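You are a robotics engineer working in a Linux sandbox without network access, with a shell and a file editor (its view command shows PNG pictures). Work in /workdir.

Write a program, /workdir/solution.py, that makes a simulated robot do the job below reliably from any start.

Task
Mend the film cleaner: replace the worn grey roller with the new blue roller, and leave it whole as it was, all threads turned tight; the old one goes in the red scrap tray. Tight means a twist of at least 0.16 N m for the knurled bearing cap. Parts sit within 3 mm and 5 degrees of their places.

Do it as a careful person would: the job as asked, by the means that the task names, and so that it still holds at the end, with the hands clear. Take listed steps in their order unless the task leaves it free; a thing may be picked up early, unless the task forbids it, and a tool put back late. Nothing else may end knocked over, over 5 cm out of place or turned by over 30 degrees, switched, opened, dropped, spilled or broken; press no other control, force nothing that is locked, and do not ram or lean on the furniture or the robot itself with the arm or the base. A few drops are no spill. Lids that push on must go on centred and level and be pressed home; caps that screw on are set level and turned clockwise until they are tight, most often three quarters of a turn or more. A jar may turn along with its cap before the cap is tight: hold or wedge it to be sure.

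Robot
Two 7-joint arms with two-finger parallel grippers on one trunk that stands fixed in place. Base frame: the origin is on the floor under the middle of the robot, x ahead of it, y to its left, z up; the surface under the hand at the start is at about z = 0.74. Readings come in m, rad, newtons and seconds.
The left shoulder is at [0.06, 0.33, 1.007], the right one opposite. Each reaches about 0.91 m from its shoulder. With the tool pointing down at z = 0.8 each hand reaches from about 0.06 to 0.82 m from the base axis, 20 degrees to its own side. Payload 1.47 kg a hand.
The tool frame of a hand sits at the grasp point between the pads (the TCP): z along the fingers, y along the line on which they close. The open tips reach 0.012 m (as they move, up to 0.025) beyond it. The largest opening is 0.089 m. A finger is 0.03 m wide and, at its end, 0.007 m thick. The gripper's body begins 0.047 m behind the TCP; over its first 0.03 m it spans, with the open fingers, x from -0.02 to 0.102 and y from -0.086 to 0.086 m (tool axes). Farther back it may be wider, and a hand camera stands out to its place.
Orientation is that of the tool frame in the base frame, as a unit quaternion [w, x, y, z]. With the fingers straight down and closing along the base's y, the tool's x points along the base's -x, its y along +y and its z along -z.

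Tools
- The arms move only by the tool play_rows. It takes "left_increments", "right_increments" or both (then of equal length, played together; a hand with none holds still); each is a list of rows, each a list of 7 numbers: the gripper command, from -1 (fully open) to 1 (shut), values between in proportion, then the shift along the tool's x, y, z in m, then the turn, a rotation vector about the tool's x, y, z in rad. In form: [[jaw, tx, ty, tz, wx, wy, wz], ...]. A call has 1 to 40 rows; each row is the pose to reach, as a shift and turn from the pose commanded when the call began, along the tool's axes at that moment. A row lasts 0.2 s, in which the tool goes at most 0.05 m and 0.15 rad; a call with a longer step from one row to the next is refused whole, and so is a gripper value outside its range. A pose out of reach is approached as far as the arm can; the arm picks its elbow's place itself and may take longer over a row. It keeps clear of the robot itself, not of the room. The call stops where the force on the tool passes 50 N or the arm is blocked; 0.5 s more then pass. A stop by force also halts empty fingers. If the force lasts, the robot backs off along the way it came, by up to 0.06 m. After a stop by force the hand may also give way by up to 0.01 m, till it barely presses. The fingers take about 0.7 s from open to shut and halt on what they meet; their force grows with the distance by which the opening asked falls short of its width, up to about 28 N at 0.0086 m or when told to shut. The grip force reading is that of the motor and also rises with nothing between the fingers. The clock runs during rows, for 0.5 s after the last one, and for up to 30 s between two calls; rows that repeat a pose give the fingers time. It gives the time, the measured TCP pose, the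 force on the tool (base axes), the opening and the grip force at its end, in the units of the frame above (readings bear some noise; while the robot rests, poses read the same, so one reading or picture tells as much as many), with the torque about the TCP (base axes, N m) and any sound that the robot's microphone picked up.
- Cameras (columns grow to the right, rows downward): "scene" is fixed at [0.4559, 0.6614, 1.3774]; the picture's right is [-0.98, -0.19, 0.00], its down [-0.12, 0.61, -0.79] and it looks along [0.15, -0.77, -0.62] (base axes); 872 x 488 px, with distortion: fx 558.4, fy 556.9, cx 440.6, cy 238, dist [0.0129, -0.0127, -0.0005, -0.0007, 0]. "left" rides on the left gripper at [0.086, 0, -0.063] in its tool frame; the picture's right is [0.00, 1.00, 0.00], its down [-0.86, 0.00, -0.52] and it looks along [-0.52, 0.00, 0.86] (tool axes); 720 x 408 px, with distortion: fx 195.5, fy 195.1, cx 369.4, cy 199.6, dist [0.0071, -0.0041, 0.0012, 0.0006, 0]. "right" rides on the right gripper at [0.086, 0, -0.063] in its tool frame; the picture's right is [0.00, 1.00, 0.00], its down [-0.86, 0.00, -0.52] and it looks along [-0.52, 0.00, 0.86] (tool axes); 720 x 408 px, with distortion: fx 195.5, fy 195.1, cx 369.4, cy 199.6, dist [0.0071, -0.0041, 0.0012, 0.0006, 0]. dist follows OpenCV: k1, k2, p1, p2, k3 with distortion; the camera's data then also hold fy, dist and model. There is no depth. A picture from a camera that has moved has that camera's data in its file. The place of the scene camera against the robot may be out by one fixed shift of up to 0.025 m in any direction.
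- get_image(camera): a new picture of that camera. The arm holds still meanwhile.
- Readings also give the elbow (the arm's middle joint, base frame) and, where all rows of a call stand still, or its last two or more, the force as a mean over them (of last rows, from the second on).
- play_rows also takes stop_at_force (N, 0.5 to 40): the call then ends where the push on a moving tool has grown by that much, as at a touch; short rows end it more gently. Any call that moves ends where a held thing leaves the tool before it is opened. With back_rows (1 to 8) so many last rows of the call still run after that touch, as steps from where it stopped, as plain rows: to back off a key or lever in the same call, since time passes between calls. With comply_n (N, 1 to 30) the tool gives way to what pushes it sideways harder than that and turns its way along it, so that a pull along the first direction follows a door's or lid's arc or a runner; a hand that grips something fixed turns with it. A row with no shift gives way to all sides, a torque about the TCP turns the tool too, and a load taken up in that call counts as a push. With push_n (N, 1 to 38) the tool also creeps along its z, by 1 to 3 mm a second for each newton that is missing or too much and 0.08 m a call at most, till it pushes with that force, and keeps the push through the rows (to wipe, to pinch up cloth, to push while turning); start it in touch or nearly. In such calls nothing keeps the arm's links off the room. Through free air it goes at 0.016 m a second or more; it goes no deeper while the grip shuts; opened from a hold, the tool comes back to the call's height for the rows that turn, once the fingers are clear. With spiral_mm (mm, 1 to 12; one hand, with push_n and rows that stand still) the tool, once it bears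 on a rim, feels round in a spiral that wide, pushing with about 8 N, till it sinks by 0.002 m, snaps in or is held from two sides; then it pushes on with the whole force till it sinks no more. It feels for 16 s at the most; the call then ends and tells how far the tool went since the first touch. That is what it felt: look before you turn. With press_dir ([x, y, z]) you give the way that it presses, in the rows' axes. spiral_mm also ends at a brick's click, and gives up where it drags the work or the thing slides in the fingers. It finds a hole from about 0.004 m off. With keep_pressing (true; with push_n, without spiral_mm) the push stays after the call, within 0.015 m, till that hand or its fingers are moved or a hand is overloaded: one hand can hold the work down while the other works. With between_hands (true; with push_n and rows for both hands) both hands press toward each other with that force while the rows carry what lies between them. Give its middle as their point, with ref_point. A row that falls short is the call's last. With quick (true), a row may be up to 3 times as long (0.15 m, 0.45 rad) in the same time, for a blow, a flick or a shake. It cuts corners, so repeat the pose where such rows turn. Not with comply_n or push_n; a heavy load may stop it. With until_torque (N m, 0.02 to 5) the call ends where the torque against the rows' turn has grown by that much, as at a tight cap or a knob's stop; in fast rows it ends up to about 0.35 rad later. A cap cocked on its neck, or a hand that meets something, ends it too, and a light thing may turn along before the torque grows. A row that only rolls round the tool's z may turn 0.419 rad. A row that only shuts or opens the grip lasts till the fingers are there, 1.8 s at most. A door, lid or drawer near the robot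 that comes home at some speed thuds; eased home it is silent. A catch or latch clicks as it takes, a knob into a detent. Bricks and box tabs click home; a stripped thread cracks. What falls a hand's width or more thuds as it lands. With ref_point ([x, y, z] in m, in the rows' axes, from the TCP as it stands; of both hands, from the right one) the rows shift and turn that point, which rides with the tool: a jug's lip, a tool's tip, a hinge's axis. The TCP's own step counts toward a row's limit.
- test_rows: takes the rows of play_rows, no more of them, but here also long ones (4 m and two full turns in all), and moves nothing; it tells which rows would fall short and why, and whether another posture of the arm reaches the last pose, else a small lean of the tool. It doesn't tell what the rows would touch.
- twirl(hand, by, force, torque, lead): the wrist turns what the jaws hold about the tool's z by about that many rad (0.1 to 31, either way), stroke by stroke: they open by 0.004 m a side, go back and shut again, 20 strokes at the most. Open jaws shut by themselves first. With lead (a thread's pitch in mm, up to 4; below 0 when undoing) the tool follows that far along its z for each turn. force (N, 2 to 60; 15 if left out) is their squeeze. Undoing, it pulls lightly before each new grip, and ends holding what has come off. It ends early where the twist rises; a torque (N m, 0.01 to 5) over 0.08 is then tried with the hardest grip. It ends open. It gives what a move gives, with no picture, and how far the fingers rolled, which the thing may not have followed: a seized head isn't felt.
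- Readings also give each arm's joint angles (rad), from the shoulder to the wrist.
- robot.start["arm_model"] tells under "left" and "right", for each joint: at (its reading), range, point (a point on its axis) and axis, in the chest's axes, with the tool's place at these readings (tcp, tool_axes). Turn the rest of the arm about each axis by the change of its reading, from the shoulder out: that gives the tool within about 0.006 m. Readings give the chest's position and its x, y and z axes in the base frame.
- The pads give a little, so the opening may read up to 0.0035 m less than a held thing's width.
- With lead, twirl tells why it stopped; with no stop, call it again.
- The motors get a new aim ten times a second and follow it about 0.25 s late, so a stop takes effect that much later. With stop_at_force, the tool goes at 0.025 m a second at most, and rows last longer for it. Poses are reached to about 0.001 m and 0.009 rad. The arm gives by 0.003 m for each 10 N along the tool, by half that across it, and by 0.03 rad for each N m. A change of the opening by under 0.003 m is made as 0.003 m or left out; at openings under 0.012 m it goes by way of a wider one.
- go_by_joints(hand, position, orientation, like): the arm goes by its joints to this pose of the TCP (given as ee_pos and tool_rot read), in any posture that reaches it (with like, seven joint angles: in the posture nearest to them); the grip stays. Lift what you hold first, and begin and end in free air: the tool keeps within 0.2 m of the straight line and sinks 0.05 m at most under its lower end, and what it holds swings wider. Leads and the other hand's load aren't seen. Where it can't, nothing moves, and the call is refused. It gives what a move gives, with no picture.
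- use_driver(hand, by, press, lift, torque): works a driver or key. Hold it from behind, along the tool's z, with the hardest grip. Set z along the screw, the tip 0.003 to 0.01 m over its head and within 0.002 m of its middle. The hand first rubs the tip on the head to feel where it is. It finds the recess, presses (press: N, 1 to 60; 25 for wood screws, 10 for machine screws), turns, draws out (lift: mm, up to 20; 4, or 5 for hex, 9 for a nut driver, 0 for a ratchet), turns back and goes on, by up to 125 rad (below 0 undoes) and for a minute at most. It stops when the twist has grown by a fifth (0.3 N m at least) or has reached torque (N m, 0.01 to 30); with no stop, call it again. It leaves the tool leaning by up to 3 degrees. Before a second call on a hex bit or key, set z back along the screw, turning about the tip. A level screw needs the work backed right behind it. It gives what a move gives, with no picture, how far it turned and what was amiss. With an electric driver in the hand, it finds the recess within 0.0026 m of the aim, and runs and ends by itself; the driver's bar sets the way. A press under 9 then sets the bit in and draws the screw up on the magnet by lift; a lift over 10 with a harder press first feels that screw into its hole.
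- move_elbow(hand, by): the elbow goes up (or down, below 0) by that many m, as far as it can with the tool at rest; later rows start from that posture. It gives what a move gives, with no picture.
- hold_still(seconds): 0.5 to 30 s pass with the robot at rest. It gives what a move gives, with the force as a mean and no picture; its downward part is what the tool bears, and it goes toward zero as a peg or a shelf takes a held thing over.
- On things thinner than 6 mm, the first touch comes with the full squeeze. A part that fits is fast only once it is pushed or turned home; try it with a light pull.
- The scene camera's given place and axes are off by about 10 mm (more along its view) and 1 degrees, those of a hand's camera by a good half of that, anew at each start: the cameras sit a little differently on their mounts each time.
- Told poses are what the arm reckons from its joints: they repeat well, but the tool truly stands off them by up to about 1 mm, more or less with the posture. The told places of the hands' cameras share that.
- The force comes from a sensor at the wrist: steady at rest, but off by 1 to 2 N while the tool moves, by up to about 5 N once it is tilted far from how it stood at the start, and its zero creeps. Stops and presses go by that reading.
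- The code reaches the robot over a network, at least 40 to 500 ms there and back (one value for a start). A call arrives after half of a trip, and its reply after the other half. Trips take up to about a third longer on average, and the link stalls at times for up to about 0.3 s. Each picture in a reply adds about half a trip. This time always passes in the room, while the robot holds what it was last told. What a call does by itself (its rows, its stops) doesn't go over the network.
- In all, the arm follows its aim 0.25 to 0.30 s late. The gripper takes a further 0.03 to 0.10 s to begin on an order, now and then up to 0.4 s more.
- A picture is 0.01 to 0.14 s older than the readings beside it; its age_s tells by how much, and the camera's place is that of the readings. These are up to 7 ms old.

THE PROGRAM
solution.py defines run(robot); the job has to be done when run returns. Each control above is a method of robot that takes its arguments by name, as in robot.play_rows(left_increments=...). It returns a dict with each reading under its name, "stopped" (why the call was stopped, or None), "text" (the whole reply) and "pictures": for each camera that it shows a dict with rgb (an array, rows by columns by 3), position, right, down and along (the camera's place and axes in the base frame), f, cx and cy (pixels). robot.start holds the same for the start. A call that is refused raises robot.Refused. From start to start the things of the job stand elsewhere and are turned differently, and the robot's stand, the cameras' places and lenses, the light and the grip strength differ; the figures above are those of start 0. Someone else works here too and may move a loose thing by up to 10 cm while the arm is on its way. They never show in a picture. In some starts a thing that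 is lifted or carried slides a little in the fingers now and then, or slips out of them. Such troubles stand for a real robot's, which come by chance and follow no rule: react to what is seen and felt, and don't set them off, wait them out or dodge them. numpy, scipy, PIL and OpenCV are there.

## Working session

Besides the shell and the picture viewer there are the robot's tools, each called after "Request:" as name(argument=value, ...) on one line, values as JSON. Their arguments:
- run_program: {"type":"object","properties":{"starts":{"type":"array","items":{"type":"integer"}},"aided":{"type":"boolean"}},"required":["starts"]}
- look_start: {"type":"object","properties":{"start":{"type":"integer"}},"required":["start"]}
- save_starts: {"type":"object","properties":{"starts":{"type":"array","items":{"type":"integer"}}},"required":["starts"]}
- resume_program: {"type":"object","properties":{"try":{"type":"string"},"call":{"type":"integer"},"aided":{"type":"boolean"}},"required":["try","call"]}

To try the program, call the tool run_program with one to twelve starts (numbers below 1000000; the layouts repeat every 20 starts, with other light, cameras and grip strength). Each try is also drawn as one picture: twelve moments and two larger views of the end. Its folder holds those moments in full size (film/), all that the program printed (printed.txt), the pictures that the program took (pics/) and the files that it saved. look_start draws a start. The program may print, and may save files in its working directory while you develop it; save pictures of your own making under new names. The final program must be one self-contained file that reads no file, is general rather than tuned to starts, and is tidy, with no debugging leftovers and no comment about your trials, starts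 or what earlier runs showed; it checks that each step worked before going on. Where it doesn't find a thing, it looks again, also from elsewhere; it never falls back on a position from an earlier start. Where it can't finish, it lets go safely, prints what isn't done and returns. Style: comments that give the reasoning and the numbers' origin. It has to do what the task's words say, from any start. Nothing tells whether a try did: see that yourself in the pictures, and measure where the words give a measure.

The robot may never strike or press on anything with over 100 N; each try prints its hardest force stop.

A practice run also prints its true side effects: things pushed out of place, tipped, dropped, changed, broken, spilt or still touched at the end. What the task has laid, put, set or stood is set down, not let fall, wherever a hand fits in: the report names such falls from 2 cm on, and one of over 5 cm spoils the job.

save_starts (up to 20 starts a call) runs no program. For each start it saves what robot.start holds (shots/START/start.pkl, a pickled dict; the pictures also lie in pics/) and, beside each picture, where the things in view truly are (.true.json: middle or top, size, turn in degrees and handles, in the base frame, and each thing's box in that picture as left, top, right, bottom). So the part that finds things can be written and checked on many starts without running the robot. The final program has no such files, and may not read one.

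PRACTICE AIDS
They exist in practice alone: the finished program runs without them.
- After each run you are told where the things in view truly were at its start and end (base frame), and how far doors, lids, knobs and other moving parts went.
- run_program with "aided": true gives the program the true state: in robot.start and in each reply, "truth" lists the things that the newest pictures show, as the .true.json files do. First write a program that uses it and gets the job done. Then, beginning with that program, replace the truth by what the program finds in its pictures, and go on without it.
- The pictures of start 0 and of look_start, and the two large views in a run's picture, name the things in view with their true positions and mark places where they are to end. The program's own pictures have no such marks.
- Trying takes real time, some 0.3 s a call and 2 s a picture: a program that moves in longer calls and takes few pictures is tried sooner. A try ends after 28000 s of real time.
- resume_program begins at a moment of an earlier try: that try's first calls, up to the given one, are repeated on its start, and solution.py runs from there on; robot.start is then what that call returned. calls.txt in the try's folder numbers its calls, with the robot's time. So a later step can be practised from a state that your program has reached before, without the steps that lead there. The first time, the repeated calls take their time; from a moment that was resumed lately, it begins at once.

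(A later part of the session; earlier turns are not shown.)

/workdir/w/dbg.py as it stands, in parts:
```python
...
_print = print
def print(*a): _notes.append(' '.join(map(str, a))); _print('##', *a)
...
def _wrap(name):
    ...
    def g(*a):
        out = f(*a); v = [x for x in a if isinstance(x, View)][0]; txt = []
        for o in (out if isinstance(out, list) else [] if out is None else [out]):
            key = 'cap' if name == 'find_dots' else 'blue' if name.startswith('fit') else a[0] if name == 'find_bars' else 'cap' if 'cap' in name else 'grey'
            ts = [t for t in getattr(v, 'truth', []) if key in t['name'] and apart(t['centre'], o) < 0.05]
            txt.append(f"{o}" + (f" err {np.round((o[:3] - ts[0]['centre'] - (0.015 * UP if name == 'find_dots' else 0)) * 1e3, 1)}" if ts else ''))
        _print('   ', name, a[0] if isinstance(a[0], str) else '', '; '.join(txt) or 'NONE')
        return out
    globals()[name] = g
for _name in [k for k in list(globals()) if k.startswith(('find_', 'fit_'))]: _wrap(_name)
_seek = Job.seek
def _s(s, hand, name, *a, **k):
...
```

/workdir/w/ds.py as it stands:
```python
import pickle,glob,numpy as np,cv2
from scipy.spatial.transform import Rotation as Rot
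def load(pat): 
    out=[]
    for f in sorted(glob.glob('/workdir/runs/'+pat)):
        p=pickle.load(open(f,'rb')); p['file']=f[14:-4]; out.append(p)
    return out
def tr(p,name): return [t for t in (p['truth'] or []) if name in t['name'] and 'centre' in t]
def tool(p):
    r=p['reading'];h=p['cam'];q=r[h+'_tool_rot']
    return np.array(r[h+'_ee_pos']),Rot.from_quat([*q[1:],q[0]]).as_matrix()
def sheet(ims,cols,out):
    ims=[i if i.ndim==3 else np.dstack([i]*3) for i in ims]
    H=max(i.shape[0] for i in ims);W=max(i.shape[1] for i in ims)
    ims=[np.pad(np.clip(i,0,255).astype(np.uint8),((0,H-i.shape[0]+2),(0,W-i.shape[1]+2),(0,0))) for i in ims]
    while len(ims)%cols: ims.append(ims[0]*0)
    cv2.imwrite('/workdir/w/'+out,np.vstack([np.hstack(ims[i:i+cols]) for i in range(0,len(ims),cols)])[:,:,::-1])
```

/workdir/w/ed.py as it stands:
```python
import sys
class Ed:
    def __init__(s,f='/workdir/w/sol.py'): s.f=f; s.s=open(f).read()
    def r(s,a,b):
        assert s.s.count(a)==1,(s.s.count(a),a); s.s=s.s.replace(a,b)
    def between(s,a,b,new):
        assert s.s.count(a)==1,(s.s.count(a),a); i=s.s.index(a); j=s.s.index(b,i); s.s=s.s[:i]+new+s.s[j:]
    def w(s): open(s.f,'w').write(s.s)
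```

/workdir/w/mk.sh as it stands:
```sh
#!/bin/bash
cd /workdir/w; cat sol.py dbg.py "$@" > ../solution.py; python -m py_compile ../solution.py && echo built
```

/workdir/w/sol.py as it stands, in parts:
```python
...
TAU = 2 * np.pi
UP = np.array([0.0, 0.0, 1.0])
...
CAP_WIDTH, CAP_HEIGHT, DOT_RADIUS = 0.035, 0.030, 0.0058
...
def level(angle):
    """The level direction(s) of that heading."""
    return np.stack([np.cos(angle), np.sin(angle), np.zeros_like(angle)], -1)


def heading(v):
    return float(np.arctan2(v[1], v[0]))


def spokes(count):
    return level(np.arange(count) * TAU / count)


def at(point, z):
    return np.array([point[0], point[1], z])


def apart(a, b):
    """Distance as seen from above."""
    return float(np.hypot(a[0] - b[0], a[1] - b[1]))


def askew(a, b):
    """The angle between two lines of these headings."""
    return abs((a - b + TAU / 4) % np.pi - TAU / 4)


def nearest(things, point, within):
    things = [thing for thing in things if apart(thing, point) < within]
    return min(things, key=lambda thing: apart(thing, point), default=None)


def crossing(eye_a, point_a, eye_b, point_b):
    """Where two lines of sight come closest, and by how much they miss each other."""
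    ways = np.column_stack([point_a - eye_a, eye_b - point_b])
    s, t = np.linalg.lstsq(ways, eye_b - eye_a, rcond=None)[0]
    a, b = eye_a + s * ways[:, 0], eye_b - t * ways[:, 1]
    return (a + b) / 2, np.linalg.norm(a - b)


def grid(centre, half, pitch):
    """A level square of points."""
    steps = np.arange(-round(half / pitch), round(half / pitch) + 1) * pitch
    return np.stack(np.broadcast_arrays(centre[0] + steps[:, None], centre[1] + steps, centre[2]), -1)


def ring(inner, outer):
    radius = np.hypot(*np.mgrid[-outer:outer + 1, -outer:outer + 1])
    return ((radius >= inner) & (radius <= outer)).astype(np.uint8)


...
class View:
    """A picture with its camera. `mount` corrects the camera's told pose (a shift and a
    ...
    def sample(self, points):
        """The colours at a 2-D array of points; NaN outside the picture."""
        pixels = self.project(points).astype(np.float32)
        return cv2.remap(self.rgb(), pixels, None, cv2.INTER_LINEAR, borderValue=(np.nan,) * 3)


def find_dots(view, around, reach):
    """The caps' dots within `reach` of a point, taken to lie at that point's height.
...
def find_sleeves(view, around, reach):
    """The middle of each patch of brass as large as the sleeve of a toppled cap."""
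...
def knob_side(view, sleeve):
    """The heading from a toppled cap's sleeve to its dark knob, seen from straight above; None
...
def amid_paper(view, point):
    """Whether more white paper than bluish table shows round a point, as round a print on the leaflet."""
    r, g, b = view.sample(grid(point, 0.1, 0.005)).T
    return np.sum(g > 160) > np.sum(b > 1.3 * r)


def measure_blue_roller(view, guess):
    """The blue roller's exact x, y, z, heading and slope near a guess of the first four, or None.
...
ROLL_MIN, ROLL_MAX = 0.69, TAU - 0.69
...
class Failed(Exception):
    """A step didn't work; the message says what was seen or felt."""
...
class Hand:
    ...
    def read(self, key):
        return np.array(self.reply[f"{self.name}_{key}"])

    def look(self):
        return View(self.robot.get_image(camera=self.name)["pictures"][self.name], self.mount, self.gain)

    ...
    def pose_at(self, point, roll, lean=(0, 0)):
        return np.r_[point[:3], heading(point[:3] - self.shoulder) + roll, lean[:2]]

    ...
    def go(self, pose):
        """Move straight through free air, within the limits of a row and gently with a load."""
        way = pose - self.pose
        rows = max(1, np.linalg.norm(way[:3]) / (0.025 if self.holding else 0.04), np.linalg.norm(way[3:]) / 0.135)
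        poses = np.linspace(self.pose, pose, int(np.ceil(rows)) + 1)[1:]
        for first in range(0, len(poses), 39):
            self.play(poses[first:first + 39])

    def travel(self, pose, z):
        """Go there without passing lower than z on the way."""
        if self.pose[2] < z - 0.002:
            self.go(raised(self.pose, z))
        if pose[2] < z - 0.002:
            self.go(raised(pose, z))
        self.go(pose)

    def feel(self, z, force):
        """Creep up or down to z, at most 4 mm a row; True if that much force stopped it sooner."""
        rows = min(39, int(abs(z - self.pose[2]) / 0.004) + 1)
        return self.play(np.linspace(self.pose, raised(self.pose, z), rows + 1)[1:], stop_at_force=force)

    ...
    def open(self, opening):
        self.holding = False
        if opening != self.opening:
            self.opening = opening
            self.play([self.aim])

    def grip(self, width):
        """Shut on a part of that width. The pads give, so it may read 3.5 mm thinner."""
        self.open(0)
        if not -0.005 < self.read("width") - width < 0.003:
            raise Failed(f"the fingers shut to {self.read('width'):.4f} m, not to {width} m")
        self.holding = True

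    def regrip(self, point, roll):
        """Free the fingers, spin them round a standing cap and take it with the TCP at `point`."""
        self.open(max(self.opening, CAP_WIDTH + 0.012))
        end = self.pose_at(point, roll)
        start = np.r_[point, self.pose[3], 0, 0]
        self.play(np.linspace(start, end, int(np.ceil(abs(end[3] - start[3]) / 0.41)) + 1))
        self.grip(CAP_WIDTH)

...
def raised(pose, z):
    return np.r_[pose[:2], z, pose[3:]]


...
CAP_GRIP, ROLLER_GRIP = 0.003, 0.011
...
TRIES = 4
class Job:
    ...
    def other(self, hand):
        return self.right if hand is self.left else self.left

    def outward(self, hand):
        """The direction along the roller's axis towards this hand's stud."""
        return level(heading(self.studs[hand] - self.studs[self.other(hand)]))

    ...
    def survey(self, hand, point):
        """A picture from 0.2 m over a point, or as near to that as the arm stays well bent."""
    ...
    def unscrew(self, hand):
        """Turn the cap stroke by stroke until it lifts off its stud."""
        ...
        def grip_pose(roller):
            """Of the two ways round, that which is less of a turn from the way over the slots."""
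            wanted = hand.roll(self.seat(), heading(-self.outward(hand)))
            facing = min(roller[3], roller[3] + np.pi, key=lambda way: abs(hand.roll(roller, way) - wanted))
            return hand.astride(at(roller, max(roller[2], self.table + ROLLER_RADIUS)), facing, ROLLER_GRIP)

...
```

```bash
cd /workdir/w; python - <<'E'
import pickle,numpy as np
res=pickle.load(open('res.pkl','rb'))
print(np.sort([x[2] for x in res if not x[1] and x[5][0]>0.71 and x[0]!='red'])[:20].round(2))
E
cat > e6.py <<'E'
from ed import Ed
e=Ed()
e.between('def amid_paper(','def measure_blue_roller','')
e.r('''    def seat(self):''','''    def front(self):
        return np.cross(UP, self.outward(self.left))

    def seat(self):''')
e.between('    def seek(self','    def locate_cleaner','''    def on_leaflet(self, view, thing):
        """Whether a thing may be only its picture on the leaflet. Those show more than 0.13 m
        behind the cleaner's axis, with white paper round them."""
        behind = self.studs and (self.seat()[:3] - thing[:3]) @ self.front() > 0.13
        return behind and np.mean(view.sample(grid(thing, 0.1, 0.005))[..., 1] > 160) > 0.04

    def seek(self, hand, name, find, around, but=()):
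        """Look from one place after another until two lines of sight to a thing meet just over
        the table, which gives its height too. Look-alikes at the places `but` are passed over."""
        sightings = []
        for ahead, aside in ((0, 0.07), (0, -0.07), (-0.12, 0), (0, 0.2), (0, -0.2), (0.12, 0), (-0.2, -0.35), (-0.2, 0.35)):
            place = around[:3] + [ahead, aside * hand.side, 0]
            if apart(place, self.other(hand).pose) < 0.3:
                continue
            view = self.survey(hand, place)
            things = [thing for thing in find(view, place, 0.3) if not self.on_leaflet(view, thing)]
            things.sort(key=lambda thing: apart(thing, around))
            for thing, (eye, earlier) in product(things, sightings):
                point, miss = crossing(view.eye, thing[:3], eye, earlier[:3])
                is_sure = apart(eye, view.eye) > 0.05 and miss < 0.01 and abs(point[2] - around[2]) < 0.05
                if is_sure and nearest(but, point, 0.03) is None:
                    return np.r_[point, thing[3:]]
            sightings += [(view.eye, thing) for thing in things]
        raise Lost(f"the {name} is nowhere to be seen")

    def approach(self, hand, name, find, thing, hover, but=()):
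        """Go to the pose `hover(thing)` and return the thing as it is seen from there. It may
        have been moved or have fallen elsewhere; then it is sought anew."""
        for _ in range(TRIES):
            hand.travel(hover(thing), self.clear_z)
            seen = nearest(find(hand.look(), thing[:3], 0.04), thing, 0.02)
            if seen is not None:
                return seen
            thing = self.seek(hand, name, find, thing, but)
        raise Lost(f"the {name} isn't where it seems to be from above")

''')
e.r('''def attitude(pose):''','''class Lost(Failed):
    """A thing wasn't found."""


def attitude(pose):''')
e.between('    def pick_cap(self','    def start_cap','''    def straddle_cap(self, hand, top, rolls=np.pi * np.array([1, 1.5, 1.25, 0.75])):
        """Lower the open fingers round a cap, at the first roll where they land on nothing."""
        for roll in rolls:
            hand.travel(hand.pose_at(at(top, self.carry_z), roll), self.carry_z)
            if not hand.feel(top[2] + CAP_GRIP, 6):
                return
        raise Failed("the fingers meet something beside the cap")

    def stand_cap_up(self, hand):
        """Take a toppled cap to an open spot and turn it upright, a quarter turn at a time."""
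        def overhead(cap):
            return hand.pose_at(at(cap - CAMERA_OFFSET * level(heading(cap - hand.shoulder)), self.clear_z), np.pi)

        spot = self.free_spot(hand, 0.22, 0.06)
        others = [*self.studs.values(), self.caps.get(self.other(hand), self.studs[hand])]
        cap = self.approach(hand, "cap", find_sleeves, at(self.caps[hand], self.table + CAP_HEIGHT), overhead, others)
        view = hand.look()
        knob = knob_side(view, cap)
        hand.open(0.05)
        if knob is None:
            self.straddle_cap(hand, cap)
        else:
            rolls = [hand.roll(cap, knob + turn) for turn in (np.pi, 0)]
            self.straddle_cap(hand, cap + 0.006 * level(knob), [roll for roll in rolls if ROLL_MIN < roll < ROLL_MAX])
        hand.grip(CAP_WIDTH - 0.002)        # by its knob or by its thinner sleeve
        # The hand tips over towards its own side, so the sleeve has to point that way.
        roll = np.pi - hand.side * TAU / 4
        backwards = knob is not None and np.cos(hand.pose[3] - knob) > 0
        self.set_cap_down(hand, spot, TAU - roll if backwards else roll)
        upright = hand.pose_at(spot + CAP_HEIGHT * UP, roll)
        hand.go(upright)

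        def leaning(angle, rise=0.0):
            pose = np.r_[upright[:4], angle * level(upright[3] + TAU / 4)[:2]]
            pose[:3] = spot + (0.016 + rise) * UP - 0.016 * attitude(pose).apply(UP)
            return pose
        for _ in range(2 if knob is None else 1):
            hand.go(leaning(-0.47))         # the camera is then 0.025 m over the table,
            hand.grip(CAP_WIDTH - 0.002)
            hand.go(leaning(-0.47, 0.012))
            hand.go(leaning(1.1, 0.012))    # and here the gripper's body is
            hand.feel(hand.pose[2] - 0.02, 3)
            hand.open(0.046)
        hand.go(upright)

    def pick_cap(self, hand):
        """Take this hand's cap, from its stud or from wherever it stands, and lift it."""
        def find():
            hand.open(0.07)
            return self.approach(hand, "cap", find_dots, self.caps[hand],
                                 lambda dot: hand.pose_at(at(dot, self.carry_z + 0.01), np.pi),
                                 [self.caps.get(self.other(hand), self.studs[self.other(hand)])])
        try:
            cap = self.caps[hand] = find()
        except Lost:
            self.stand_cap_up(hand)
            cap = self.caps[hand] = find()
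        hand.open(0.056)
        if apart(cap, self.studs[hand]) < 0.015:
            self.straddle_cap(hand, self.studs[hand])
            self.unscrew(hand)
        else:       # two grips crosswise push it onto the tool's axis
            self.straddle_cap(hand, cap)
            hand.grip(CAP_WIDTH)
            hand.open(0.06)
            hand.regrip(cap + CAP_GRIP * UP, 1.5 * np.pi)
            hand.go(raised(hand.pose, max(self.carry_z, hand.pose[2] + 0.02)))

    def free_spot(self, hand, ahead, radius):
        """A bare bit of table at least that far in front of this hand's stud."""
        spots = [at(self.studs[hand], self.table) + (ahead + more) * self.front() + aside * self.outward(hand)
                 for more in (0.0, 0.04) for aside in (-0.04, 0.0, 0.05)]
        view = self.survey(hand, spots[0])
        for spot in spots:      # over 4 mm, shade changes a colour by a few percent, an edge by far more
            log = np.log(cv2.GaussianBlur(view.sample(grid(spot, radius, 0.002)), (0, 0), 1) + 10)
            if np.max(np.hypot(*np.gradient(log, axis=(0, 1)))) < 0.06:
                return spot
        raise Failed("there is no bare spot in front of the cleaner")

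    def set_cap_down(self, hand, spot, roll):
        self.caps[hand] = top = spot + CAP_HEIGHT * UP
        hand.travel(hand.pose_at(top + 0.02 * UP, roll), self.carry_z)
        if not hand.feel(top[2] - 0.008, 3):
            raise Failed("the cap didn't meet the table")
        hand.open(0.06)

    def remove_cap(self, hand):
        spot = self.free_spot(hand, 0.13, 0.036)        # the cleaner's plate reaches 0.08 m to the front
        self.pick_cap(hand)
        self.set_cap_down(hand, spot, hand.roll(hand.pose, hand.pose[3]))
        top = self.caps[hand]
        hand.go(raised(hand.pose, top[2] + 0.035))
        if nearest(find_dots(hand.look(), top, 0.02), top, 0.01) is None:
            raise Failed("the cap doesn't stand where it was set down")

''')
e.r('''TIP_REACH = 0.0240 ''','''CAMERA_OFFSET = 0.086               # beside the tool's axis
TIP_REACH = 0.0240 ''')
e.r("the thinnest part of a cap is 0.026 m","the thinnest part is 0.03 m")
e.w()
E
```

```text
[0.   0.   0.06 0.09 0.1  0.11 0.11 0.11 0.13 0.14 0.15 0.15 0.15 0.16
 0.16 0.16 0.17 0.17 0.17 0.17]
```

```bash
cd /workdir/w; python e6.py; cat > e7.py <<'E'
from ed import Ed
e=Ed()
e.between('    ways = spokes(36)\n    dark','def calibrate','''    points = grid(sleeve, 0.024, 0.001)
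    dark = (view.sample(points).max(-1) < 60) & (ring(0, 24) > 0)
    moment = np.sum(points[dark] - sleeve, axis=0)      # lying, 400 points 0.015 m off make 6
    return heading(moment) if np.linalg.norm(moment) > 3 else None


''')
e.between('        def overhead(cap):','        if knob is None:','''        spot = self.free_spot(hand, 0.22, 0.06)
        brass = [*self.studs.values(), self.other_cap(hand)]
        cap = self.seek(hand, "cap", find_sleeves, at(self.caps[hand], self.table + CAP_HEIGHT), brass)
        # Seen from the side, the brass's middle is some 8 mm under the cap's top.
        cap = at(cap, max(cap[2] + 0.008, self.table + CAP_HEIGHT))
        beside = cap - CAMERA_OFFSET * level(heading(cap - hand.shoulder))
        hand.travel(hand.pose_at(at(beside, self.clear_z), np.pi), self.clear_z)
        view = hand.look()
        cap = nearest(find_sleeves(view, cap, 0.05), cap, 0.02)
        if cap is None:
            raise Failed("the toppled cap isn't under the camera")
        knob = knob_side(view, cap)
''')
e.r('''            hand.open(0.07)
            return self.approach(hand, "cap", find_dots, self.caps[hand],
                                 lambda dot: hand.pose_at(at(dot, self.carry_z + 0.01), np.pi),
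                                 [self.caps.get(self.other(hand), self.studs[self.other(hand)])])
''','''            return self.approach(hand, "cap", find_dots, self.caps[hand],
                                 lambda dot: hand.pose_at(at(dot, self.clear_z), np.pi), [self.other_cap(hand)])
''')
e.r('''        hand.open(0.056)
''','')
e.r('''        for roll in rolls:
            hand.travel''','''        hand.open(0.054)
        for roll in rolls:
            hand.travel''')
e.r('''    def outward(self, hand):''','''    def other_cap(self, hand):
        return self.caps.get(self.other(hand), self.studs[self.other(hand)])

    def outward(self, hand):''')
e.r('''        pose = grip_pose(roller)
        hand.open(0.052)
        hand.go(raised(pose, pose[2] + 0.035))
        if hand.feel(pose[2], 6): ''','''        pose = grip_pose(roller)
        hand.open(0.052)
        hand.go(raised(pose, pose[2] + 0.035))
        if hand.feel(pose[2] - doubt, 6): ''')
e.r('''        if apart(roller, self.seat()) < 0.02 and askew(roller[3], self.seat()[3]) < 0.06:
            roller = self.seat()
''','''        doubt = 0.008       # of a height found from afar; a grip that is too deep does no harm
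        if apart(roller, self.seat()) < 0.02 and askew(roller[3], self.seat()[3]) < 0.06:
            roller, doubt = self.seat(), 0
''')
e.r("roller = measure_blue_roller(hand.look(), roller)\n","roller, doubt = measure_blue_roller(hand.look(), roller), 0\n")
e.w()
E
python e7.py
python - <<'E'
s=open('dbg.py').read()
s=s.replace("name.startswith('fit')","name.startswith('meas')").replace("k.startswith(('find_', 'fit_'))","k.startswith(('find_', 'measure_'))").replace("'cap' if 'cap' in name else 'grey'","'cap' if 'sleeve' in name else 'grey'")
s=s.replace("_seek = Job.seek","""_ks = knob_side
def knob_side(view, sleeve):
    out = _ks(view, sleeve); _print('    KNOB', out, [t for t in view.truth if 'cap' in t['name'] and apart(t['centre'], sleeve) < 0.05]); return out
_seek = Job.seek""")
open('dbg.py','w').write(s)
E
cat > inj1.py <<'E'
FAULTS = {k: [('l', 'remove_cap.set_cap_down.travel.go', f), ('r', 'remove_cap.set_cap_down.travel.go', g)] for k, (f, g) in
  {10: (0.4, 0.3), 1: (0.3, 0.6), 2: (0.6, 0.4), 6: (0.4, 0.8), 7: (0.8, 0.15), 13: (0.15, 0.4)}.items()}
class _Stop(Exception): pass
def _stop(s, hand): raise _Stop()
Job.scrap_grey_roller = _stop
E
./mk.sh inj0.py inj1.py
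```

```text
built
```

Request:
run_program(starts=[50,41,42,46,47,33], aided=true)

```text
start 50: the program ran to its end; ended at 338 s after 158 calls; force stops 0; side effects: none; picture: runs/011_start50/film.png
truly, at the start (base frame, m): new blue roller middle [0.506, 0.213, 0.764], turned 18.0 degrees; knurled bearing cap middle [0.58, 0.09, 0.794], turned -90.0 degrees; knurled bearing cap middle [0.58, -0.12, 0.794], turned -90.0 degrees; worn grey roller middle [0.58, -0.015, 0.773], turned -90.0 degrees; red scrap tray top [0.61, -0.27, 0.744], turned 180.0 degrees; roller rest middle [0.506, 0.215, 0.753], turned 18.0 degrees; red scrap tray middle [0.61, -0.27, 0.754], turned 180.0 degrees; leaflet middle [0.777, 0.031, 0.873], turned -92.0 degrees
truly, at the end (base frame, m): new blue roller middle [0.506, 0.213, 0.764], turned 18.0 degrees; knurled bearing cap middle [0.36, 0.046, 0.757], turned -43.0 degrees; knurled bearing cap middle [0.58, -0.12, 0.794], turned -90.0 degrees; worn grey roller middle [0.58, -0.015, 0.773], turned -90.0 degrees; red scrap tray top [0.61, -0.27, 0.744], turned 180.0 degrees; red scrap tray middle [0.61, -0.27, 0.754], turned 180.0 degrees; roller rest middle [0.506, 0.215, 0.753], turned 18.0 degrees

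start 41: the program ran to its end; ended at 458 s after 249 calls; force stops 0; side effects: none; picture: runs/011_start41/film.png
truly, at the start (base frame, m): new blue roller middle [0.618, 0.289, 0.764], turned 24.0 degrees; knurled bearing cap middle [0.58, 0.14, 0.794], turned -90.0 degrees; knurled bearing cap middle [0.58, -0.07, 0.794], turned -90.0 degrees; worn grey roller middle [0.58, 0.035, 0.773], turned -90.0 degrees; red scrap tray top [0.61, -0.22, 0.744], turned 180.0 degrees; red scrap tray middle [0.61, -0.22, 0.754], turned 180.0 degrees
truly, at the end (base frame, m): new blue roller middle [0.618, 0.289, 0.764], turned 24.0 degrees; knurled bearing cap middle [0.449, 0.104, 0.755], turned -15.0 degrees; knurled bearing cap middle [0.45, -0.03, 0.755], turned -8.0 degrees; worn grey roller middle [0.58, 0.035, 0.773], turned -90.0 degrees; red scrap tray middle [0.61, -0.22, 0.754], turned 180.0 degrees; roller rest middle [0.617, 0.291, 0.753], turned 24.0 degrees; leaflet middle [0.89, 0.077, 0.873], turned -87.0 degrees

start 42: the program ran to its end; ended at 226 s after 104 calls; force stops 0; side effects: none; picture: runs/011_start42/film.png
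truly, at the start (base frame, m): new blue roller middle [0.675, 0.31, 0.764], turned 9.0 degrees; knurled bearing cap middle [0.68, 0.19, 0.794], turned -90.0 degrees; knurled bearing cap middle [0.68, -0.02, 0.794], turned -90.0 degrees; worn grey roller middle [0.68, 0.085, 0.773], turned -90.0 degrees; red scrap tray top [0.71, -0.17, 0.744], turned 180.0 degrees; roller rest middle [0.674, 0.311, 0.753], turned 9.0 degrees; red scrap tray middle [0.71, -0.17, 0.754], turned 180.0 degrees
truly, at the end (base frame, m): new blue roller middle [0.675, 0.31, 0.764], turned 9.0 degrees; knurled bearing cap middle [0.505, 0.197, 0.755], turned -55.0 degrees; knurled bearing cap middle [0.68, -0.02, 0.794], turned -90.0 degrees; worn grey roller middle [0.68, 0.085, 0.773], turned -90.0 degrees; red scrap tray top [0.71, -0.17, 0.744], turned 180.0 degrees; roller rest middle [0.674, 0.311, 0.753], turned 9.0 degrees; red scrap tray middle [0.71, -0.17, 0.754], turned 180.0 degrees

start 46: the program ran to its end; ended at 449 s after 243 calls; force stops 0; side effects: none; picture: runs/011_start46/film.png
truly, at the start (base frame, m): new blue roller middle [0.541, 0.387, 0.764], turned -8.0 degrees; knurled bearing cap middle [0.63, 0.24, 0.794], turned -90.0 degrees; knurled bearing cap middle [0.63, 0.03, 0.794], turned -90.0 degrees; worn grey roller middle [0.63, 0.135, 0.773], turned -90.0 degrees; red scrap tray top [0.66, -0.12, 0.744], turned 180.0 degrees; red scrap tray middle [0.66, -0.12, 0.754], turned 180.0 degrees; roller rest middle [0.541, 0.389, 0.753], turned -8.0 degrees
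truly, at the end (base frame, m): knurled bearing cap middle [0.499, 0.206, 0.755], turned -2.0 degrees; knurled bearing cap middle [0.5, 0.07, 0.755], turned -36.0 degrees; worn grey roller middle [0.63, 0.135, 0.773], turned -90.0 degrees; red scrap tray top [0.66, -0.12, 0.744], turned 180.0 degrees; red scrap tray middle [0.66, -0.12, 0.754], turned 180.0 degrees; leaflet middle [0.881, 0.214, 0.873], turned -106.0 degrees

start 47: the program ran to its end; ended at 767 s after 411 calls; force stops 0; side effects: none; picture: runs/011_start47/film.png
truly, at the start (base frame, m): new blue roller middle [0.636, 0.309, 0.764], turned -12.0 degrees; knurled bearing cap middle [0.63, 0.14, 0.794], turned -90.0 degrees; knurled bearing cap middle [0.63, -0.07, 0.794], turned -90.0 degrees; worn grey roller middle [0.63, 0.035, 0.773], turned -90.0 degrees; red scrap tray top [0.66, -0.22, 0.744], turned 180.0 degrees; red scrap tray middle [0.66, -0.22, 0.754], turned 180.0 degrees; roller rest middle [0.636, 0.31, 0.753], turned -12.0 degrees
truly, at the end (base frame, m): new blue roller middle [0.636, 0.309, 0.764], turned -12.0 degrees; knurled bearing cap middle [0.501, 0.099, 0.755], turned -131.0 degrees; knurled bearing cap middle [0.415, -0.034, 0.758], turned 130.0 degrees; worn grey roller middle [0.63, 0.035, 0.773], turned -90.0 degrees; roller rest middle [0.636, 0.31, 0.753], turned -12.0 degrees; red scrap tray middle [0.657, -0.212, 0.754], turned 179.0 degrees

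start 33: the program ran to its end; ended at 549 s after 261 calls; force stops 0; side effects: none; picture: runs/011_start33/film.png
truly, at the start (base frame, m): new blue roller middle [0.633, 0.189, 0.764], turned 32.0 degrees; knurled bearing cap middle [0.63, 0.04, 0.794], turned -90.0 degrees; knurled bearing cap middle [0.63, -0.17, 0.794], turned -90.0 degrees; worn grey roller middle [0.63, -0.065, 0.773], turned -90.0 degrees; red scrap tray top [0.66, -0.32, 0.744], turned 180.0 degrees; red scrap tray middle [0.66, -0.32, 0.754], turned 180.0 degrees; roller rest middle [0.633, 0.191, 0.753], turned 32.0 degrees
truly, at the end (base frame, m): new blue roller middle [0.633, 0.189, 0.764], turned 32.0 degrees; knurled bearing cap middle [0.462, 0.095, 0.755], turned -108.0 degrees; knurled bearing cap middle [0.591, -0.25, 0.757], turned 7.0 degrees; worn grey roller middle [0.63, -0.065, 0.773], turned -90.0 degrees; red scrap tray top [0.662, -0.319, 0.744], turned 180.0 degrees; red scrap tray middle [0.662, -0.319, 0.754], turned 180.0 degrees; roller rest middle [0.633, 0.191, 0.753], turned 32.0 degrees
```

```bash
cd /workdir; for d in runs/011_*; do echo == $d; grep -h '^##\|KNOB\|NOW knurled.* \(180\|[0-9][0-9]*[0-9]\)$\|SEEK cap\|Error' $d/printed.txt | sed "s/Trying to take the //; s/'name': 'knurled bearing cap', //; s/'size'.*'yaw'/yaw/; s/, 'foot.*//" | cut -c1-130; done
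```

```text
== runs/011_start33
## INJECT l remove_cap.set_cap_down.travel.go 0.15
## left cap off: the part slipped out of the fingers.
    SEEK cap [0.519  0.024  0.7699]
## left cap off: the fingers shut to 0.0000 m, not to 0.035 m.
    SEEK cap [0.4653 0.0165 0.7705]
## INJECT r remove_cap.set_cap_down.travel.go 0.4
NOW knurled bearing cap [0.586, -0.245, 0.758] 2.0 90
## right cap off: the part slipped out of the fingers.
    SEEK cap [ 0.5788 -0.2554  0.7683]
    KNOB 0.3472407828961068 [{'centre': [0.586, -0.245, 0.758], yaw: 2.0, 'tilt': 90
## right cap off: the fingers meet something beside the cap.
    SEEK cap [ 0.5798 -0.2558  0.7691]
    KNOB 0.46762636784624134 [{'centre': [0.587, -0.247, 0.757], yaw: 3.0, 'tilt': 90
## right cap off: the fingers meet something beside the cap.
    SEEK cap [ 0.5811 -0.2572  0.7699]
    KNOB 0.48000022260168496 [{'centre': [0.589, -0.248, 0.757], yaw: 5.0, 'tilt': 90
## right cap off: the fingers meet something beside the cap.
## Not done: take the right cap off; lay the grey roller in the tray; fit the blue roller; screw the left cap tight; screw the rig
== runs/011_start41
## INJECT l remove_cap.set_cap_down.travel.go 0.3
NOW knurled bearing cap [0.558, 0.205, 0.755] 41.0 180
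## left cap off: the part slipped out of the fingers.
    SEEK cap [0.5575 0.2039 0.7637]
    KNOB None [{'centre': [0.558, 0.205, 0.755], yaw: 41.0, 'tilt': 180
## INJECT r remove_cap.set_cap_down.travel.go 0.6
NOW knurled bearing cap [0.456, -0.102, 0.755] -22.0 180
## right cap off: the part slipped out of the fingers.
    SEEK cap [ 0.4562 -0.1026  0.7644]
    KNOB None [{'centre': [0.456, -0.102, 0.755], yaw: -22.0, 'tilt': 180
== runs/011_start42
## INJECT l remove_cap.set_cap_down.travel.go 0.6
NOW knurled bearing cap [0.538, 0.125, 0.755] -55.0 180
## left cap off: the part slipped out of the fingers.
    SEEK cap [0.538  0.1236 0.7636]
    KNOB None [{'centre': [0.538, 0.125, 0.755], yaw: -55.0, 'tilt': 180
## left cap off: the fingers shut to 0.0000 m, not to 0.033 m.
## left cap off: there is no bare spot in front of the cleaner.
## left cap off: there is no bare spot in front of the cleaner.
## Not done: take the left cap off; measure the right cap; take the right cap off; lay the grey roller in the tray; fit the blue r
== runs/011_start46
## INJECT l remove_cap.set_cap_down.travel.go 0.4
NOW knurled bearing cap [0.578, 0.351, 0.758] -13.0 94
## left cap off: the part slipped out of the fingers.
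    SEEK cap [0.5763 0.3582 0.7694]
    KNOB -1.6958825912622602 [{'centre': [0.578, 0.351, 0.758], yaw: -13.0, 'tilt': 94
## INJECT r remove_cap.set_cap_down.travel.go 0.8
NOW knurled bearing cap [0.519, 0.122, 0.755] 48.0 180
## right cap off: the part slipped out of the fingers.
    SEEK cap [0.5183 0.1237 0.7646]
    KNOB None [{'centre': [0.519, 0.122, 0.755], yaw: 48.0, 'tilt': 180
== runs/011_start47
## INJECT l remove_cap.set_cap_down.travel.go 0.8
NOW knurled bearing cap [0.494, 0.03, 0.758] -6.0 90
## left cap off: the part slipped out of the fingers.
    SEEK cap [0.4897 0.0204 0.7631]
    SEEK cap [0.4881 0.0216 0.7667]
    SEEK cap [0.4885 0.0235 0.7685]
## left cap off: the toppled cap isn't under the camera.
    SEEK cap [0.4897 0.0203 0.7631]
    SEEK cap [0.4886 0.0233 0.7684]
## left cap off: the toppled cap isn't under the camera.
    SEEK cap [0.4898 0.0205 0.7639]
    SEEK cap [0.4888 0.0234 0.7677]
    KNOB 1.3655854931436047 [{'centre': [0.494, 0.03, 0.758], yaw: -6.0, 'tilt': 90
## INJECT r remove_cap.set_cap_down.travel.go 0.15
NOW knurled bearing cap [0.604, -0.12, 0.758] 11.0 90
## right cap off: the part slipped out of the fingers.
    SEEK cap [ 0.598  -0.1305  0.7702]
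    KNOB 1.3857796058417213 [{'centre': [0.604, -0.12, 0.758], yaw: 11.0, 'tilt': 90
## right cap off: the fingers shut to 0.0363 m, not to 0.033 m.
    SEEK cap [ 0.5856 -0.1326  0.7706]
    KNOB None [{'centre': [0.593, -0.123, 0.758], yaw: 0.0, 'tilt': 90
## right cap off: the right hand fell short of its pose.
## right cap off: the right hand fell short of its pose.
## Not done: take the right cap off; lay the grey roller in the tray; fit the blue roller; screw the left cap tight; screw the rig
== runs/011_start50
## INJECT l remove_cap.set_cap_down.travel.go 0.4
NOW knurled bearing cap [0.538, 0.135, 0.755] 59.0 180
## left cap off: the part slipped out of the fingers.
    SEEK cap [0.5401 0.1323 0.7627]
    KNOB -0.39190099631105085 [{'centre': [0.538, 0.135, 0.755], yaw: 59.0, 'tilt': 180
## left cap off: the left hand fell short of its pose.
## left cap off: the left hand fell short of its pose.
## left cap off: the left hand fell short of its pose.
## Not done: take the left cap off; measure the right cap; take the right cap off; lay the grey roller in the tray; fit the blue r
```

```bash
cd /workdir; cat > w/ctx.sh <<'E'
#!/bin/bash
# ctx.sh run pattern before [nth]
f=/workdir/runs/$1/printed.txt; n=$(grep -n "$2" $f | sed -n "${4:-1}p" | cut -d: -f1); echo "== $1"; sed -n "$((n-$3)),$((n+${5:-0}))p" $f | sed -E 's/^(t[0-9]+ .) [^ ]*(\.[a-z_]+\.[a-z_]+) /\1 \2 /; s/ T \[[^]]*\]//; s/  +/ /g' | cut -c1-220
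E
chmod +x w/ctx.sh; w/ctx.sh 011_start33 'shut to' 8; w/ctx.sh 011_start42 'shut to' 12; w/ctx.sh 011_start50 'fell short' 14;  w/ctx.sh 011_start47 'fell short' 3; w/ctx.sh 011_start47 "under the camera" 3
```

```text
== 011_start33
 SEEK cap [0.519 0.024 0.7699]
t158 l .travel.go [0.5194 0.0246 0.8532 2.5531] e [ 0.4 0.6 -0.4] [ 0 -4 1] F [0. 0. 0.] w 0.0888 j [0.5 0.4 0.1 0. ] 
LOOK 14 remove_cap.pick_cap.find.approach
 find_dots [0.518 0.0258 0.7699] err [-0. 1.8 -0.1]
t160 l .straddle_cap.open [0.5193 0.0245 0.8534 2.5531] e [ 0.2 0.3 -0.1] [ 0 -3 1] F [ 0. -0.1 0. ] w 0.054 j [0.5 0.4 0.1 0. ] 
t162 l .travel.go [0.517 0.026 0.833 2.5512] e [-1. 0.2 -0.6] [-4 4 -1] F [0.1 0.1 0.1] w 0.054 j [0.5 0.4 0.1 0. ] 
t166 l .straddle_cap.feel [0.5183 0.026 0.7725 2.5531] e [ 0.3 0.2 -0.4] [-2 4 -1] F [-0.2 0.2 -0.2] w 0.054 j [0.5 0.5 0.1 0. ] 
t167 l .grip.open [0.5183 0.0259 0.7728 2.5531] e [0.2 0. 0. ] [-1 3 -1] F [ 0. 0.3 -0.1] w 0.0 j [0.5 0.5 0.1 0. ] 
## Trying to take the left cap off: the fingers shut to 0.0000 m, not to 0.035 m.
== 011_start42
t183 l .travel.go [0.5131 0.1015 0.9696 0.2204] e [ 0.8 -0. -0.4] [-2 2 0] F [ 0. 0.3 -0.1] w 0.0887 j [ 0.2 0.1 0.3 -2.4] 
LOOK 22 remove_cap.pick_cap.stand_cap_up.seek.survey
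 find_sleeves [0.5354 0.1225 0.77 ] err [-2.6 -2.5 15. ]; [ 0.6707 -0.0194 0.77 ] err [ -9.3 0.6 -24. ]; [0.6759 0.189 0.77 ]
 SEEK cap [0.538 0.1236 0.7636]
t189 l .travel.go [0.4591 0.1569 0.853 2.7327] e [ 0.1 -0.8 -0. ] [-2 0 2] F [ 0.1 0.1 -0.1] w 0.0887 j [0.2 0.1 0.2 0. ] 
LOOK 23 remove_cap.pick_cap.stand_cap_up
 find_sleeves [0.5377 0.1242 0.7716] err [-0.3 -0.8 16.6]
 KNOB None [{'name': 'knurled bearing cap', 'centre': [0.538, 0.125, 0.755], 'size': [0.035, 0.035, 0.03], 'yaw': -55.0, 'tilt': 180, 'foot_top_z': [0.74, 0.77]}]
t191 l .straddle_cap.open [0.4591 0.157 0.853 2.7327] e [ 0. -0.4 -0. ] [-1 0 1] F [ 0. -0.1 0.1] w 0.0539 j [0.2 0.1 0.2 0. ] 
t193 l .travel.go [0.5376 0.1241 0.8328 2.7307] e [-0.1 -0.1 -0.2] [-4 0 2] F [ 0. 0.2 -0.2] w 0.0539 j [0.2 0.3 0.2 0.1] 
t197 l .straddle_cap.feel [0.5379 0.1239 0.7751 2.7409] e [ 0.2 -0.3 0.5] [6 0 2] F [-0.1 0.3 0. ] w 0.0539 j [0.2 0.5 0.2 0.1] 
t198 l .grip.open [0.5379 0.1239 0.7752 2.7409] e [ 0.1 -0.2 0.4] [4 0 1] F [-0.1 0.3 0. ] w 0.0 j [0.2 0.5 0.2 0.1] 
## Trying to take the left cap off: the fingers shut to 0.0000 m, not to 0.033 m.
== 011_start50
 find_dots [0.3609 0.0553 0.7698] err [ 0.9 9.3 -2.2]; [ 0.6326 -0.1421 0.7698]
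t249 l .travel.go [ 0.3066 -0.058 0.97 -0.3112] e [-0.5 0.1 0.2] [ 3 -2 0] F [ 0.3 -0.3 -0.2] w 0.0889 j [ 0.5 -0. 0.5 -2.5] 
LOOK 27 remove_cap.pick_cap.find.approach.seek.survey
 find_dots NONE
t252 l .travel.go [0.503 0.2071 0.9691 0.4191] e [-0.2 0.5 -0.7] [ 1 -4 1] F [ 0. -0.5 -0.2] w 0.0889 j [ 0.2 -0. 0.1 -2.5] 
LOOK 28 remove_cap.pick_cap.find.approach.seek.survey
 find_dots NONE
t256 l .travel.go [ 0.339 -0.1201 0.9692 -0.3254] e [-0.5 -0.4 -0.6] [-1 -2 -2] F [-0.1 0. -0.1] w 0.0889 j [ 0.6 0.2 0.5 -2.4] 
LOOK 29 remove_cap.pick_cap.find.approach.seek.survey
 find_dots [ 0.6354 -0.1274 0.7698]
t259 l .travel.go [0.4479 0.0694 0.9698 0.096 ] e [0.5 0.7 0. ] [-1 0 -4] F [ 0. -0.3 -0.1] w 0.0889 j [ 0.3 -0. 0.3 -2.5] 
LOOK 30 remove_cap.pick_cap.find.approach.seek.survey
 find_dots [ 0.6168 -0.1534 0.7698] err [ 36.8 -33.4 -39.2]
t263 l .travel.go [ 0.2008 -0.2103 0.9695 -0.5904] e [46.7 52.3 -0.3] [133 1 4] F [0.3 0. 0.2] w 0.0889 j [ 0.8 0.4 0.6 -2.3] 
## Trying to take the left cap off: the left hand fell short of its pose.
== 011_start47
LOOK 122 remove_cap.pick_cap.find.approach.seek.survey
 find_dots [0.5004 0.0972 0.77 ] err [-0.6 -1.8 -0. ]
t730 r .travel.go [0.2122 0.238 0.9697 6.897 ] e [ 17.3 -16.5 -0.3] [-40 -4 -1] F [-0.6 -0.3 0.1] w 0.0884 j [ 0.9 0.5 0.6 -2.3] 
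## Trying to take the right cap off: the right hand fell short of its pose.
== 011_start47
t212 l .travel.go [0.4185 0.0732 0.8524 2.5215] e [-0. -0.3 -0.4] [1 3 3] F [-0.2 -0.2 0. ] w 0.0888 j [0.4 0.1 0.2 0. ] 
LOOK 35 remove_cap.pick_cap.stand_cap_up
 find_sleeves NONE
## Trying to take the left cap off: the toppled cap isn't under the camera.
```

```bash
cd /workdir/w; cat > t13.py <<'E'
from ds import *
from sol import *
import sys
ims=[]
for p in load(sys.argv[1]+'_*/p_*stand_cap_up.pkl'):
    cs=[c for c in tr(p,'cap') if c['tilt']>30]
    v=View(p,p['mount'],p['gain'])
    rgb=np.nan_to_num(v.sample(grid(at(v.eye,0.77),0.05,0.0005)))[::-1,::-1]
    r,g,b=np.moveaxis(rgb+5,-1,0)
    m=np.dstack([(g>1.25*b)&(r<2*g),rgb.max(-1)<60,0*r])*255
    rgb=np.ascontiguousarray(np.clip(rgb,0,255).astype(np.uint8)); cv2.putText(rgb,p['file'][9:17],(2,12),0,0.4,(255,255,0),1)
    ims+=[rgb,m]
sheet(ims,8,'m.png')
E
python t13.py 011
```

```text
(no output)
```

View /workdir/w/m.png

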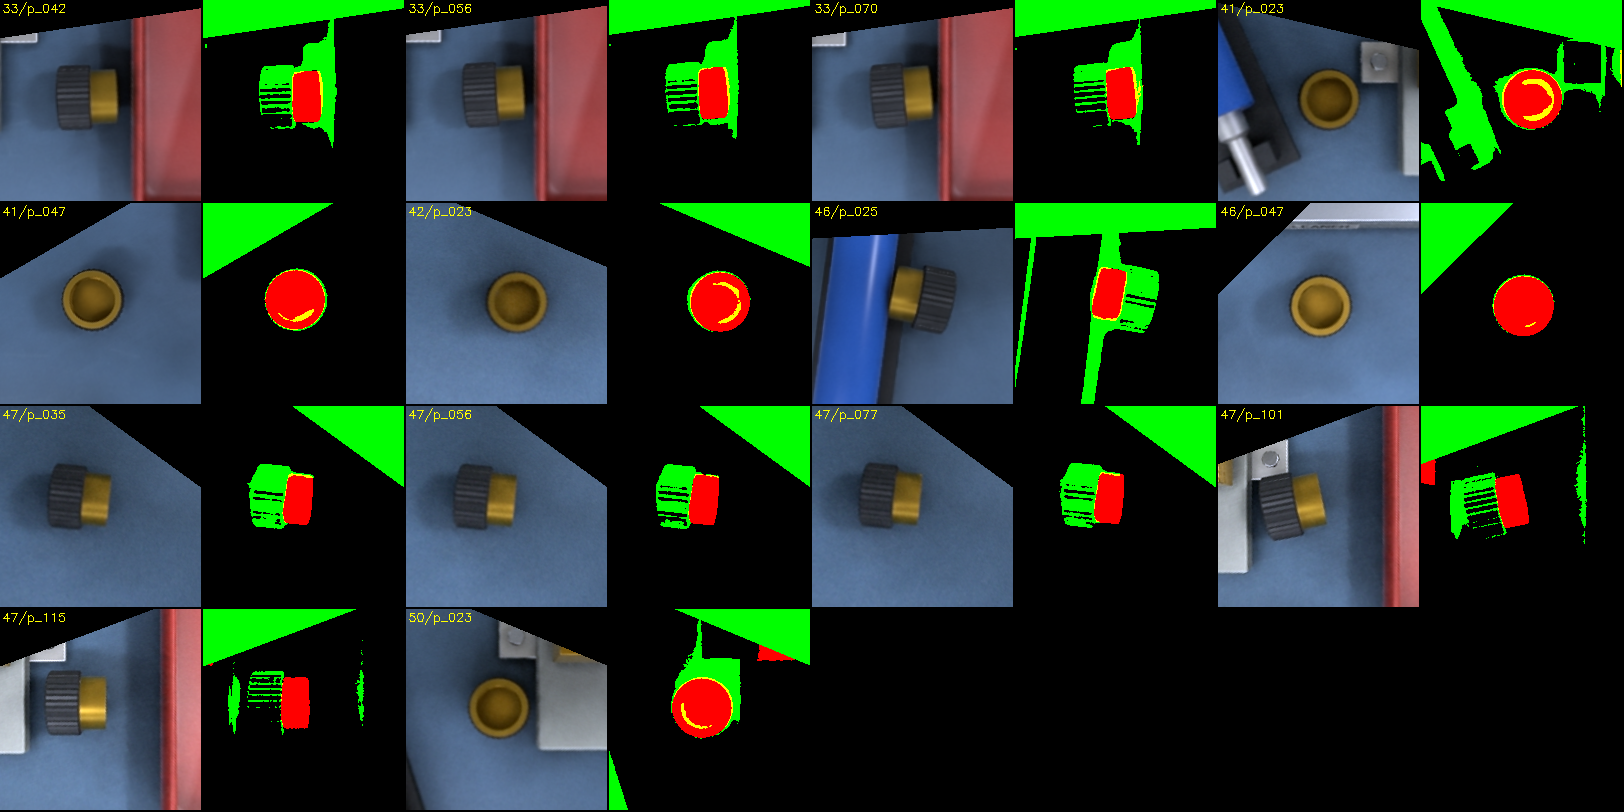

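```bash
cd /workdir; w/ctx.sh 011_start41 'KNOB' 0 1 26;  w/ctx.sh 011_start46 'KNOB' -3 1 16
```

```text
== 011_start41
 KNOB None [{'name': 'knurled bearing cap', 'centre': [0.558, 0.205, 0.755], 'size': [0.035, 0.035, 0.03], 'yaw': 41.0, 'tilt': 180, 'foot_top_z': [0.74, 0.77]}]
t166 l .straddle_cap.open [0.4743 0.2254 0.8526 2.8949] e [ 0.1 0.3 -0. ] [ 1 -1 3] F [ 0.2 -0.2 -0.3] w 0.054 j [0.1 0. 0.1 0. ] 
t168 l .travel.go [0.5572 0.2044 0.8324 2.8949] e [-0.2 -0.5 -0.2] [ 0 -1 4] F [ 0.1 -0.3 -0.1] w 0.054 j [0.1 0.3 0.1 0. ] 
t172 l .straddle_cap.feel [0.5573 0.2046 0.7751 2.8949] e [-0.1 -0.3 0.4] [ 0 4 -2] F [ 0.4 -0.3 -0.3] w 0.054 j [0.1 0.4 0.1 0.1] IH [ 0.6 -0.5 20.1] y41 t180 z0.755
t173 l .grip.open [0.5573 0.2048 0.7752 2.8949] e [-0. 0. 0.4] [ 0 2 -4] F [ 0.3 0. -0.1] w 0.0348 j [0.1 0.4 0.1 0.1] IH [ 0.6 -0.3 20.2] y41 t180 z0.755
t175 l .travel.go [0.5572 0.204 0.8329 2.8949] e [-0.1 -0.8 0.3] [ 0 2 -4] F [ 0.4 -0.1 -0.6] w 0.0348 j [0.1 0.3 0.2 0.1] IH [ 0.7 -0.1 19.9] y41 t180 z0.813
t178 l .travel.go [0.3577 0.1099 0.8323 0.938 ] e [-0.4 0.3 -0.3] [ 4 -2 -1] F [ 0.3 -0.3 -0.7] w 0.0348 j [ 0.2 -0.1 0.4 -1.6] IH [-0.9 -1. 20.3] y-71 t180 z0.812
t180 l .travel.go [0.3576 0.1094 0.7892 0.938 ] e [-0.5 -0.2 -0.4] [ 4 -3 -4] F [-0.3 -0.4 0. ] w 0.0348 j [ 0.2 0. 0.4 -1.5] IH [-0.5 -1.3 20.2] y-71 t180 z0.769
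t181 l .set_cap_down.feel [0.3588 0.1096 0.775 0.9398] e [ 0.7 0. 13.4] [ 6 -2 -1] F [-0.7 0.3 2.3] w 0.0348 j [ 0.2 0.1 0.4 -1.5] the force on the tool changed IH [-1. -0.7 20. ] y-71 t180 z0.755
t183 l .set_cap_down.open [0.3587 0.1096 0.775 0.9353] e [0.6 0. 0. ] [ 1 -2 -1] F [ 0.3 -0.2 0. ] w 0.06 j [ 0.2 0.1 0.4 -1.5] IH [-1.1 -0.8 20. ] y-71 t180 z0.755
t184 l .stand_cap_up.go [0.358 0.1103 0.7698 0.9353] e [-0.1 0.7 0.2] [ 1 -2 -1] F [ 0.1 -0.2 0.1] w 0.06 j [ 0.2 0.1 0.4 -1.5] IH [-1. -1.8 14.8] y-71 t180 z0.755
t186 l .stand_cap_up.go [0.3537 0.1042 0.7693 0.9301] e [-0.1 0.4 -0.6] [-4 4 -1] F [-0.1 -0.1 -0.1] w 0.06 j [ 0.5 0.2 0.4 -0.7] IH [-1. -1.6 16.6] y-71 t180 z0.755
t187 l .grip.open [0.3537 0.1034 0.7692 0.9301] e [-0.1 -0.5 -0.5] [-3 3 -1] F [ 0.1 0. -0.1] w 0.0348 j [ 0.5 0.2 0.4 -0.7] IH [-1. -0.4 16.5] y-71 t180 z0.755
t188 l .stand_cap_up.go [0.3536 0.104 0.7819 0.9301] e [-0.2 0.2 0. ] [-4 4 -1] F [ 0.2 -0.2 -0.7] w 0.0348 j [ 0.5 0.2 0.4 -0.7] IH [-0.8 -0.8 16. ] y-71 t180 z0.768
t192 l .stand_cap_up.go [0.3665 0.1212 0.7754 0.9346] e [-0.1 0.1 0.5] [ 1 -1 -2] F [ 0. -0.1 -0.7] w 0.0348 j [-0.2 0.5 0.3 -2.7] IH [-1.1 0.2 16.3] y-37 t90 z0.767
t193 l .stand_cap_up.feel [0.3666 0.1212 0.7658 0.9315] e [ 0. 0.1 10.9] [-3 2 0] F [0.3 0.1 0.7] w 0.0348 j [-0.2 0.6 0.3 -2.7] the force on the tool changed IH [-1.7 -0.6 16. ] y-37 t90 z0.757
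t194 l .stand_cap_up.open [0.3666 0.1212 0.7658 0.9315] e [0. 0.1 0. ] [-3 2 0] F [ 0.1 -0.1 -0.2] w 0.0461 j [-0.2 0.6 0.3 -2.7] IH [-1.3 -6.2 16.8] y-37 t90 z0.757
t198 l .stand_cap_up.go [0.354 0.1034 0.77 0.9319] e [ 0.2 -0.4 0.1] [-2 -2 -1] F [ 0. -0.1 0. ] w 0.0461 j [ 0.6 0.2 0.3 -0.7] IH [-0.8 -5.7 15. ] y-37 t90 z0.757
t199 l .grip.open [0.3539 0.1034 0.77 0.9319] e [ 0. -0.2 0.1] [-1 -1 -1] F [ 0.1 -0.2 0.1] w 0.0336 j [ 0.6 0.2 0.3 -0.7] IH [-0.8 -0.7 15. ] y-36 t90 z0.757
t200 l .stand_cap_up.go [0.3533 0.104 0.782 0.9328] e [-0.5 0.2 0.1] [-1 0 -3] F [ 0.3 -0.3 -0.4] w 0.0336 j [ 0.6 0.1 0.3 -0.7] IH [-1.4 -1. 15.3] y-36 t90 z0.769
t204 l .stand_cap_up.go [0.3664 0.121 0.7746 0.9336] e [-0.2 -0.1 -0.3] [ 0 -6 -1] F [ 0.2 -0.2 -0.5] w 0.0336 j [-0.1 0.5 0.2 -2.7] IH [-2.4 -0.7 14.5] y-21 t1 z0.766
t205 l .stand_cap_up.feel [0.3669 0.121 0.7648 0.9325] e [ 0.3 -0.1 9.9] [-2 -3 0] F [0. 0. 0.4] w 0.0336 j [-0.1 0.6 0.2 -2.7] the force on the tool changed IH [-3.3 -0.4 15.3] y-22 t1 z0.755
t206 l .stand_cap_up.open [0.3669 0.121 0.7648 0.9325] e [ 0.3 -0.1 0. ] [-2 -3 0] F [ 0.2 -0.2 -0.1] w 0.0456 j [-0.1 0.6 0.2 -2.7] IH [-3.3 -0.4 15.3] y-21 t0 z0.755
t209 l .stand_cap_up.go [0.3576 0.1101 0.7692 0.938 ] e [-0.5 0.5 -0.4] [4 2 1] F [ 0.3 -0.3 -0.1] w 0.0456 j [ 0.4 0.1 0.2 -1.5] IH [-2.1 -1.4 14.2] y-21 t0 z0.755
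t210 l .travel.go [0.3581 0.1092 0.8525 0.938 ] e [ 0. -0.4 -0.1] [4 2 1] F [ 0.3 -0.2 0. ] w 0.0456 j [ 0.4 -0.1 0.2 -1.6] 
t214 l .travel.go [0.3583 0.1093 0.8521 2.505 ] e [ 0.2 -0.3 -0.5] [0 1 2] F [ 0.3 -0.3 -0.1] w 0.0456 j [ 0.3 -0.2 0.3 -0.1] 
LOOK 24 remove_cap.pick_cap.find.approach
== 011_start46w/ctx.sh: line 3: n--3: arithmetic syntax error in expression (error token is "3")
```

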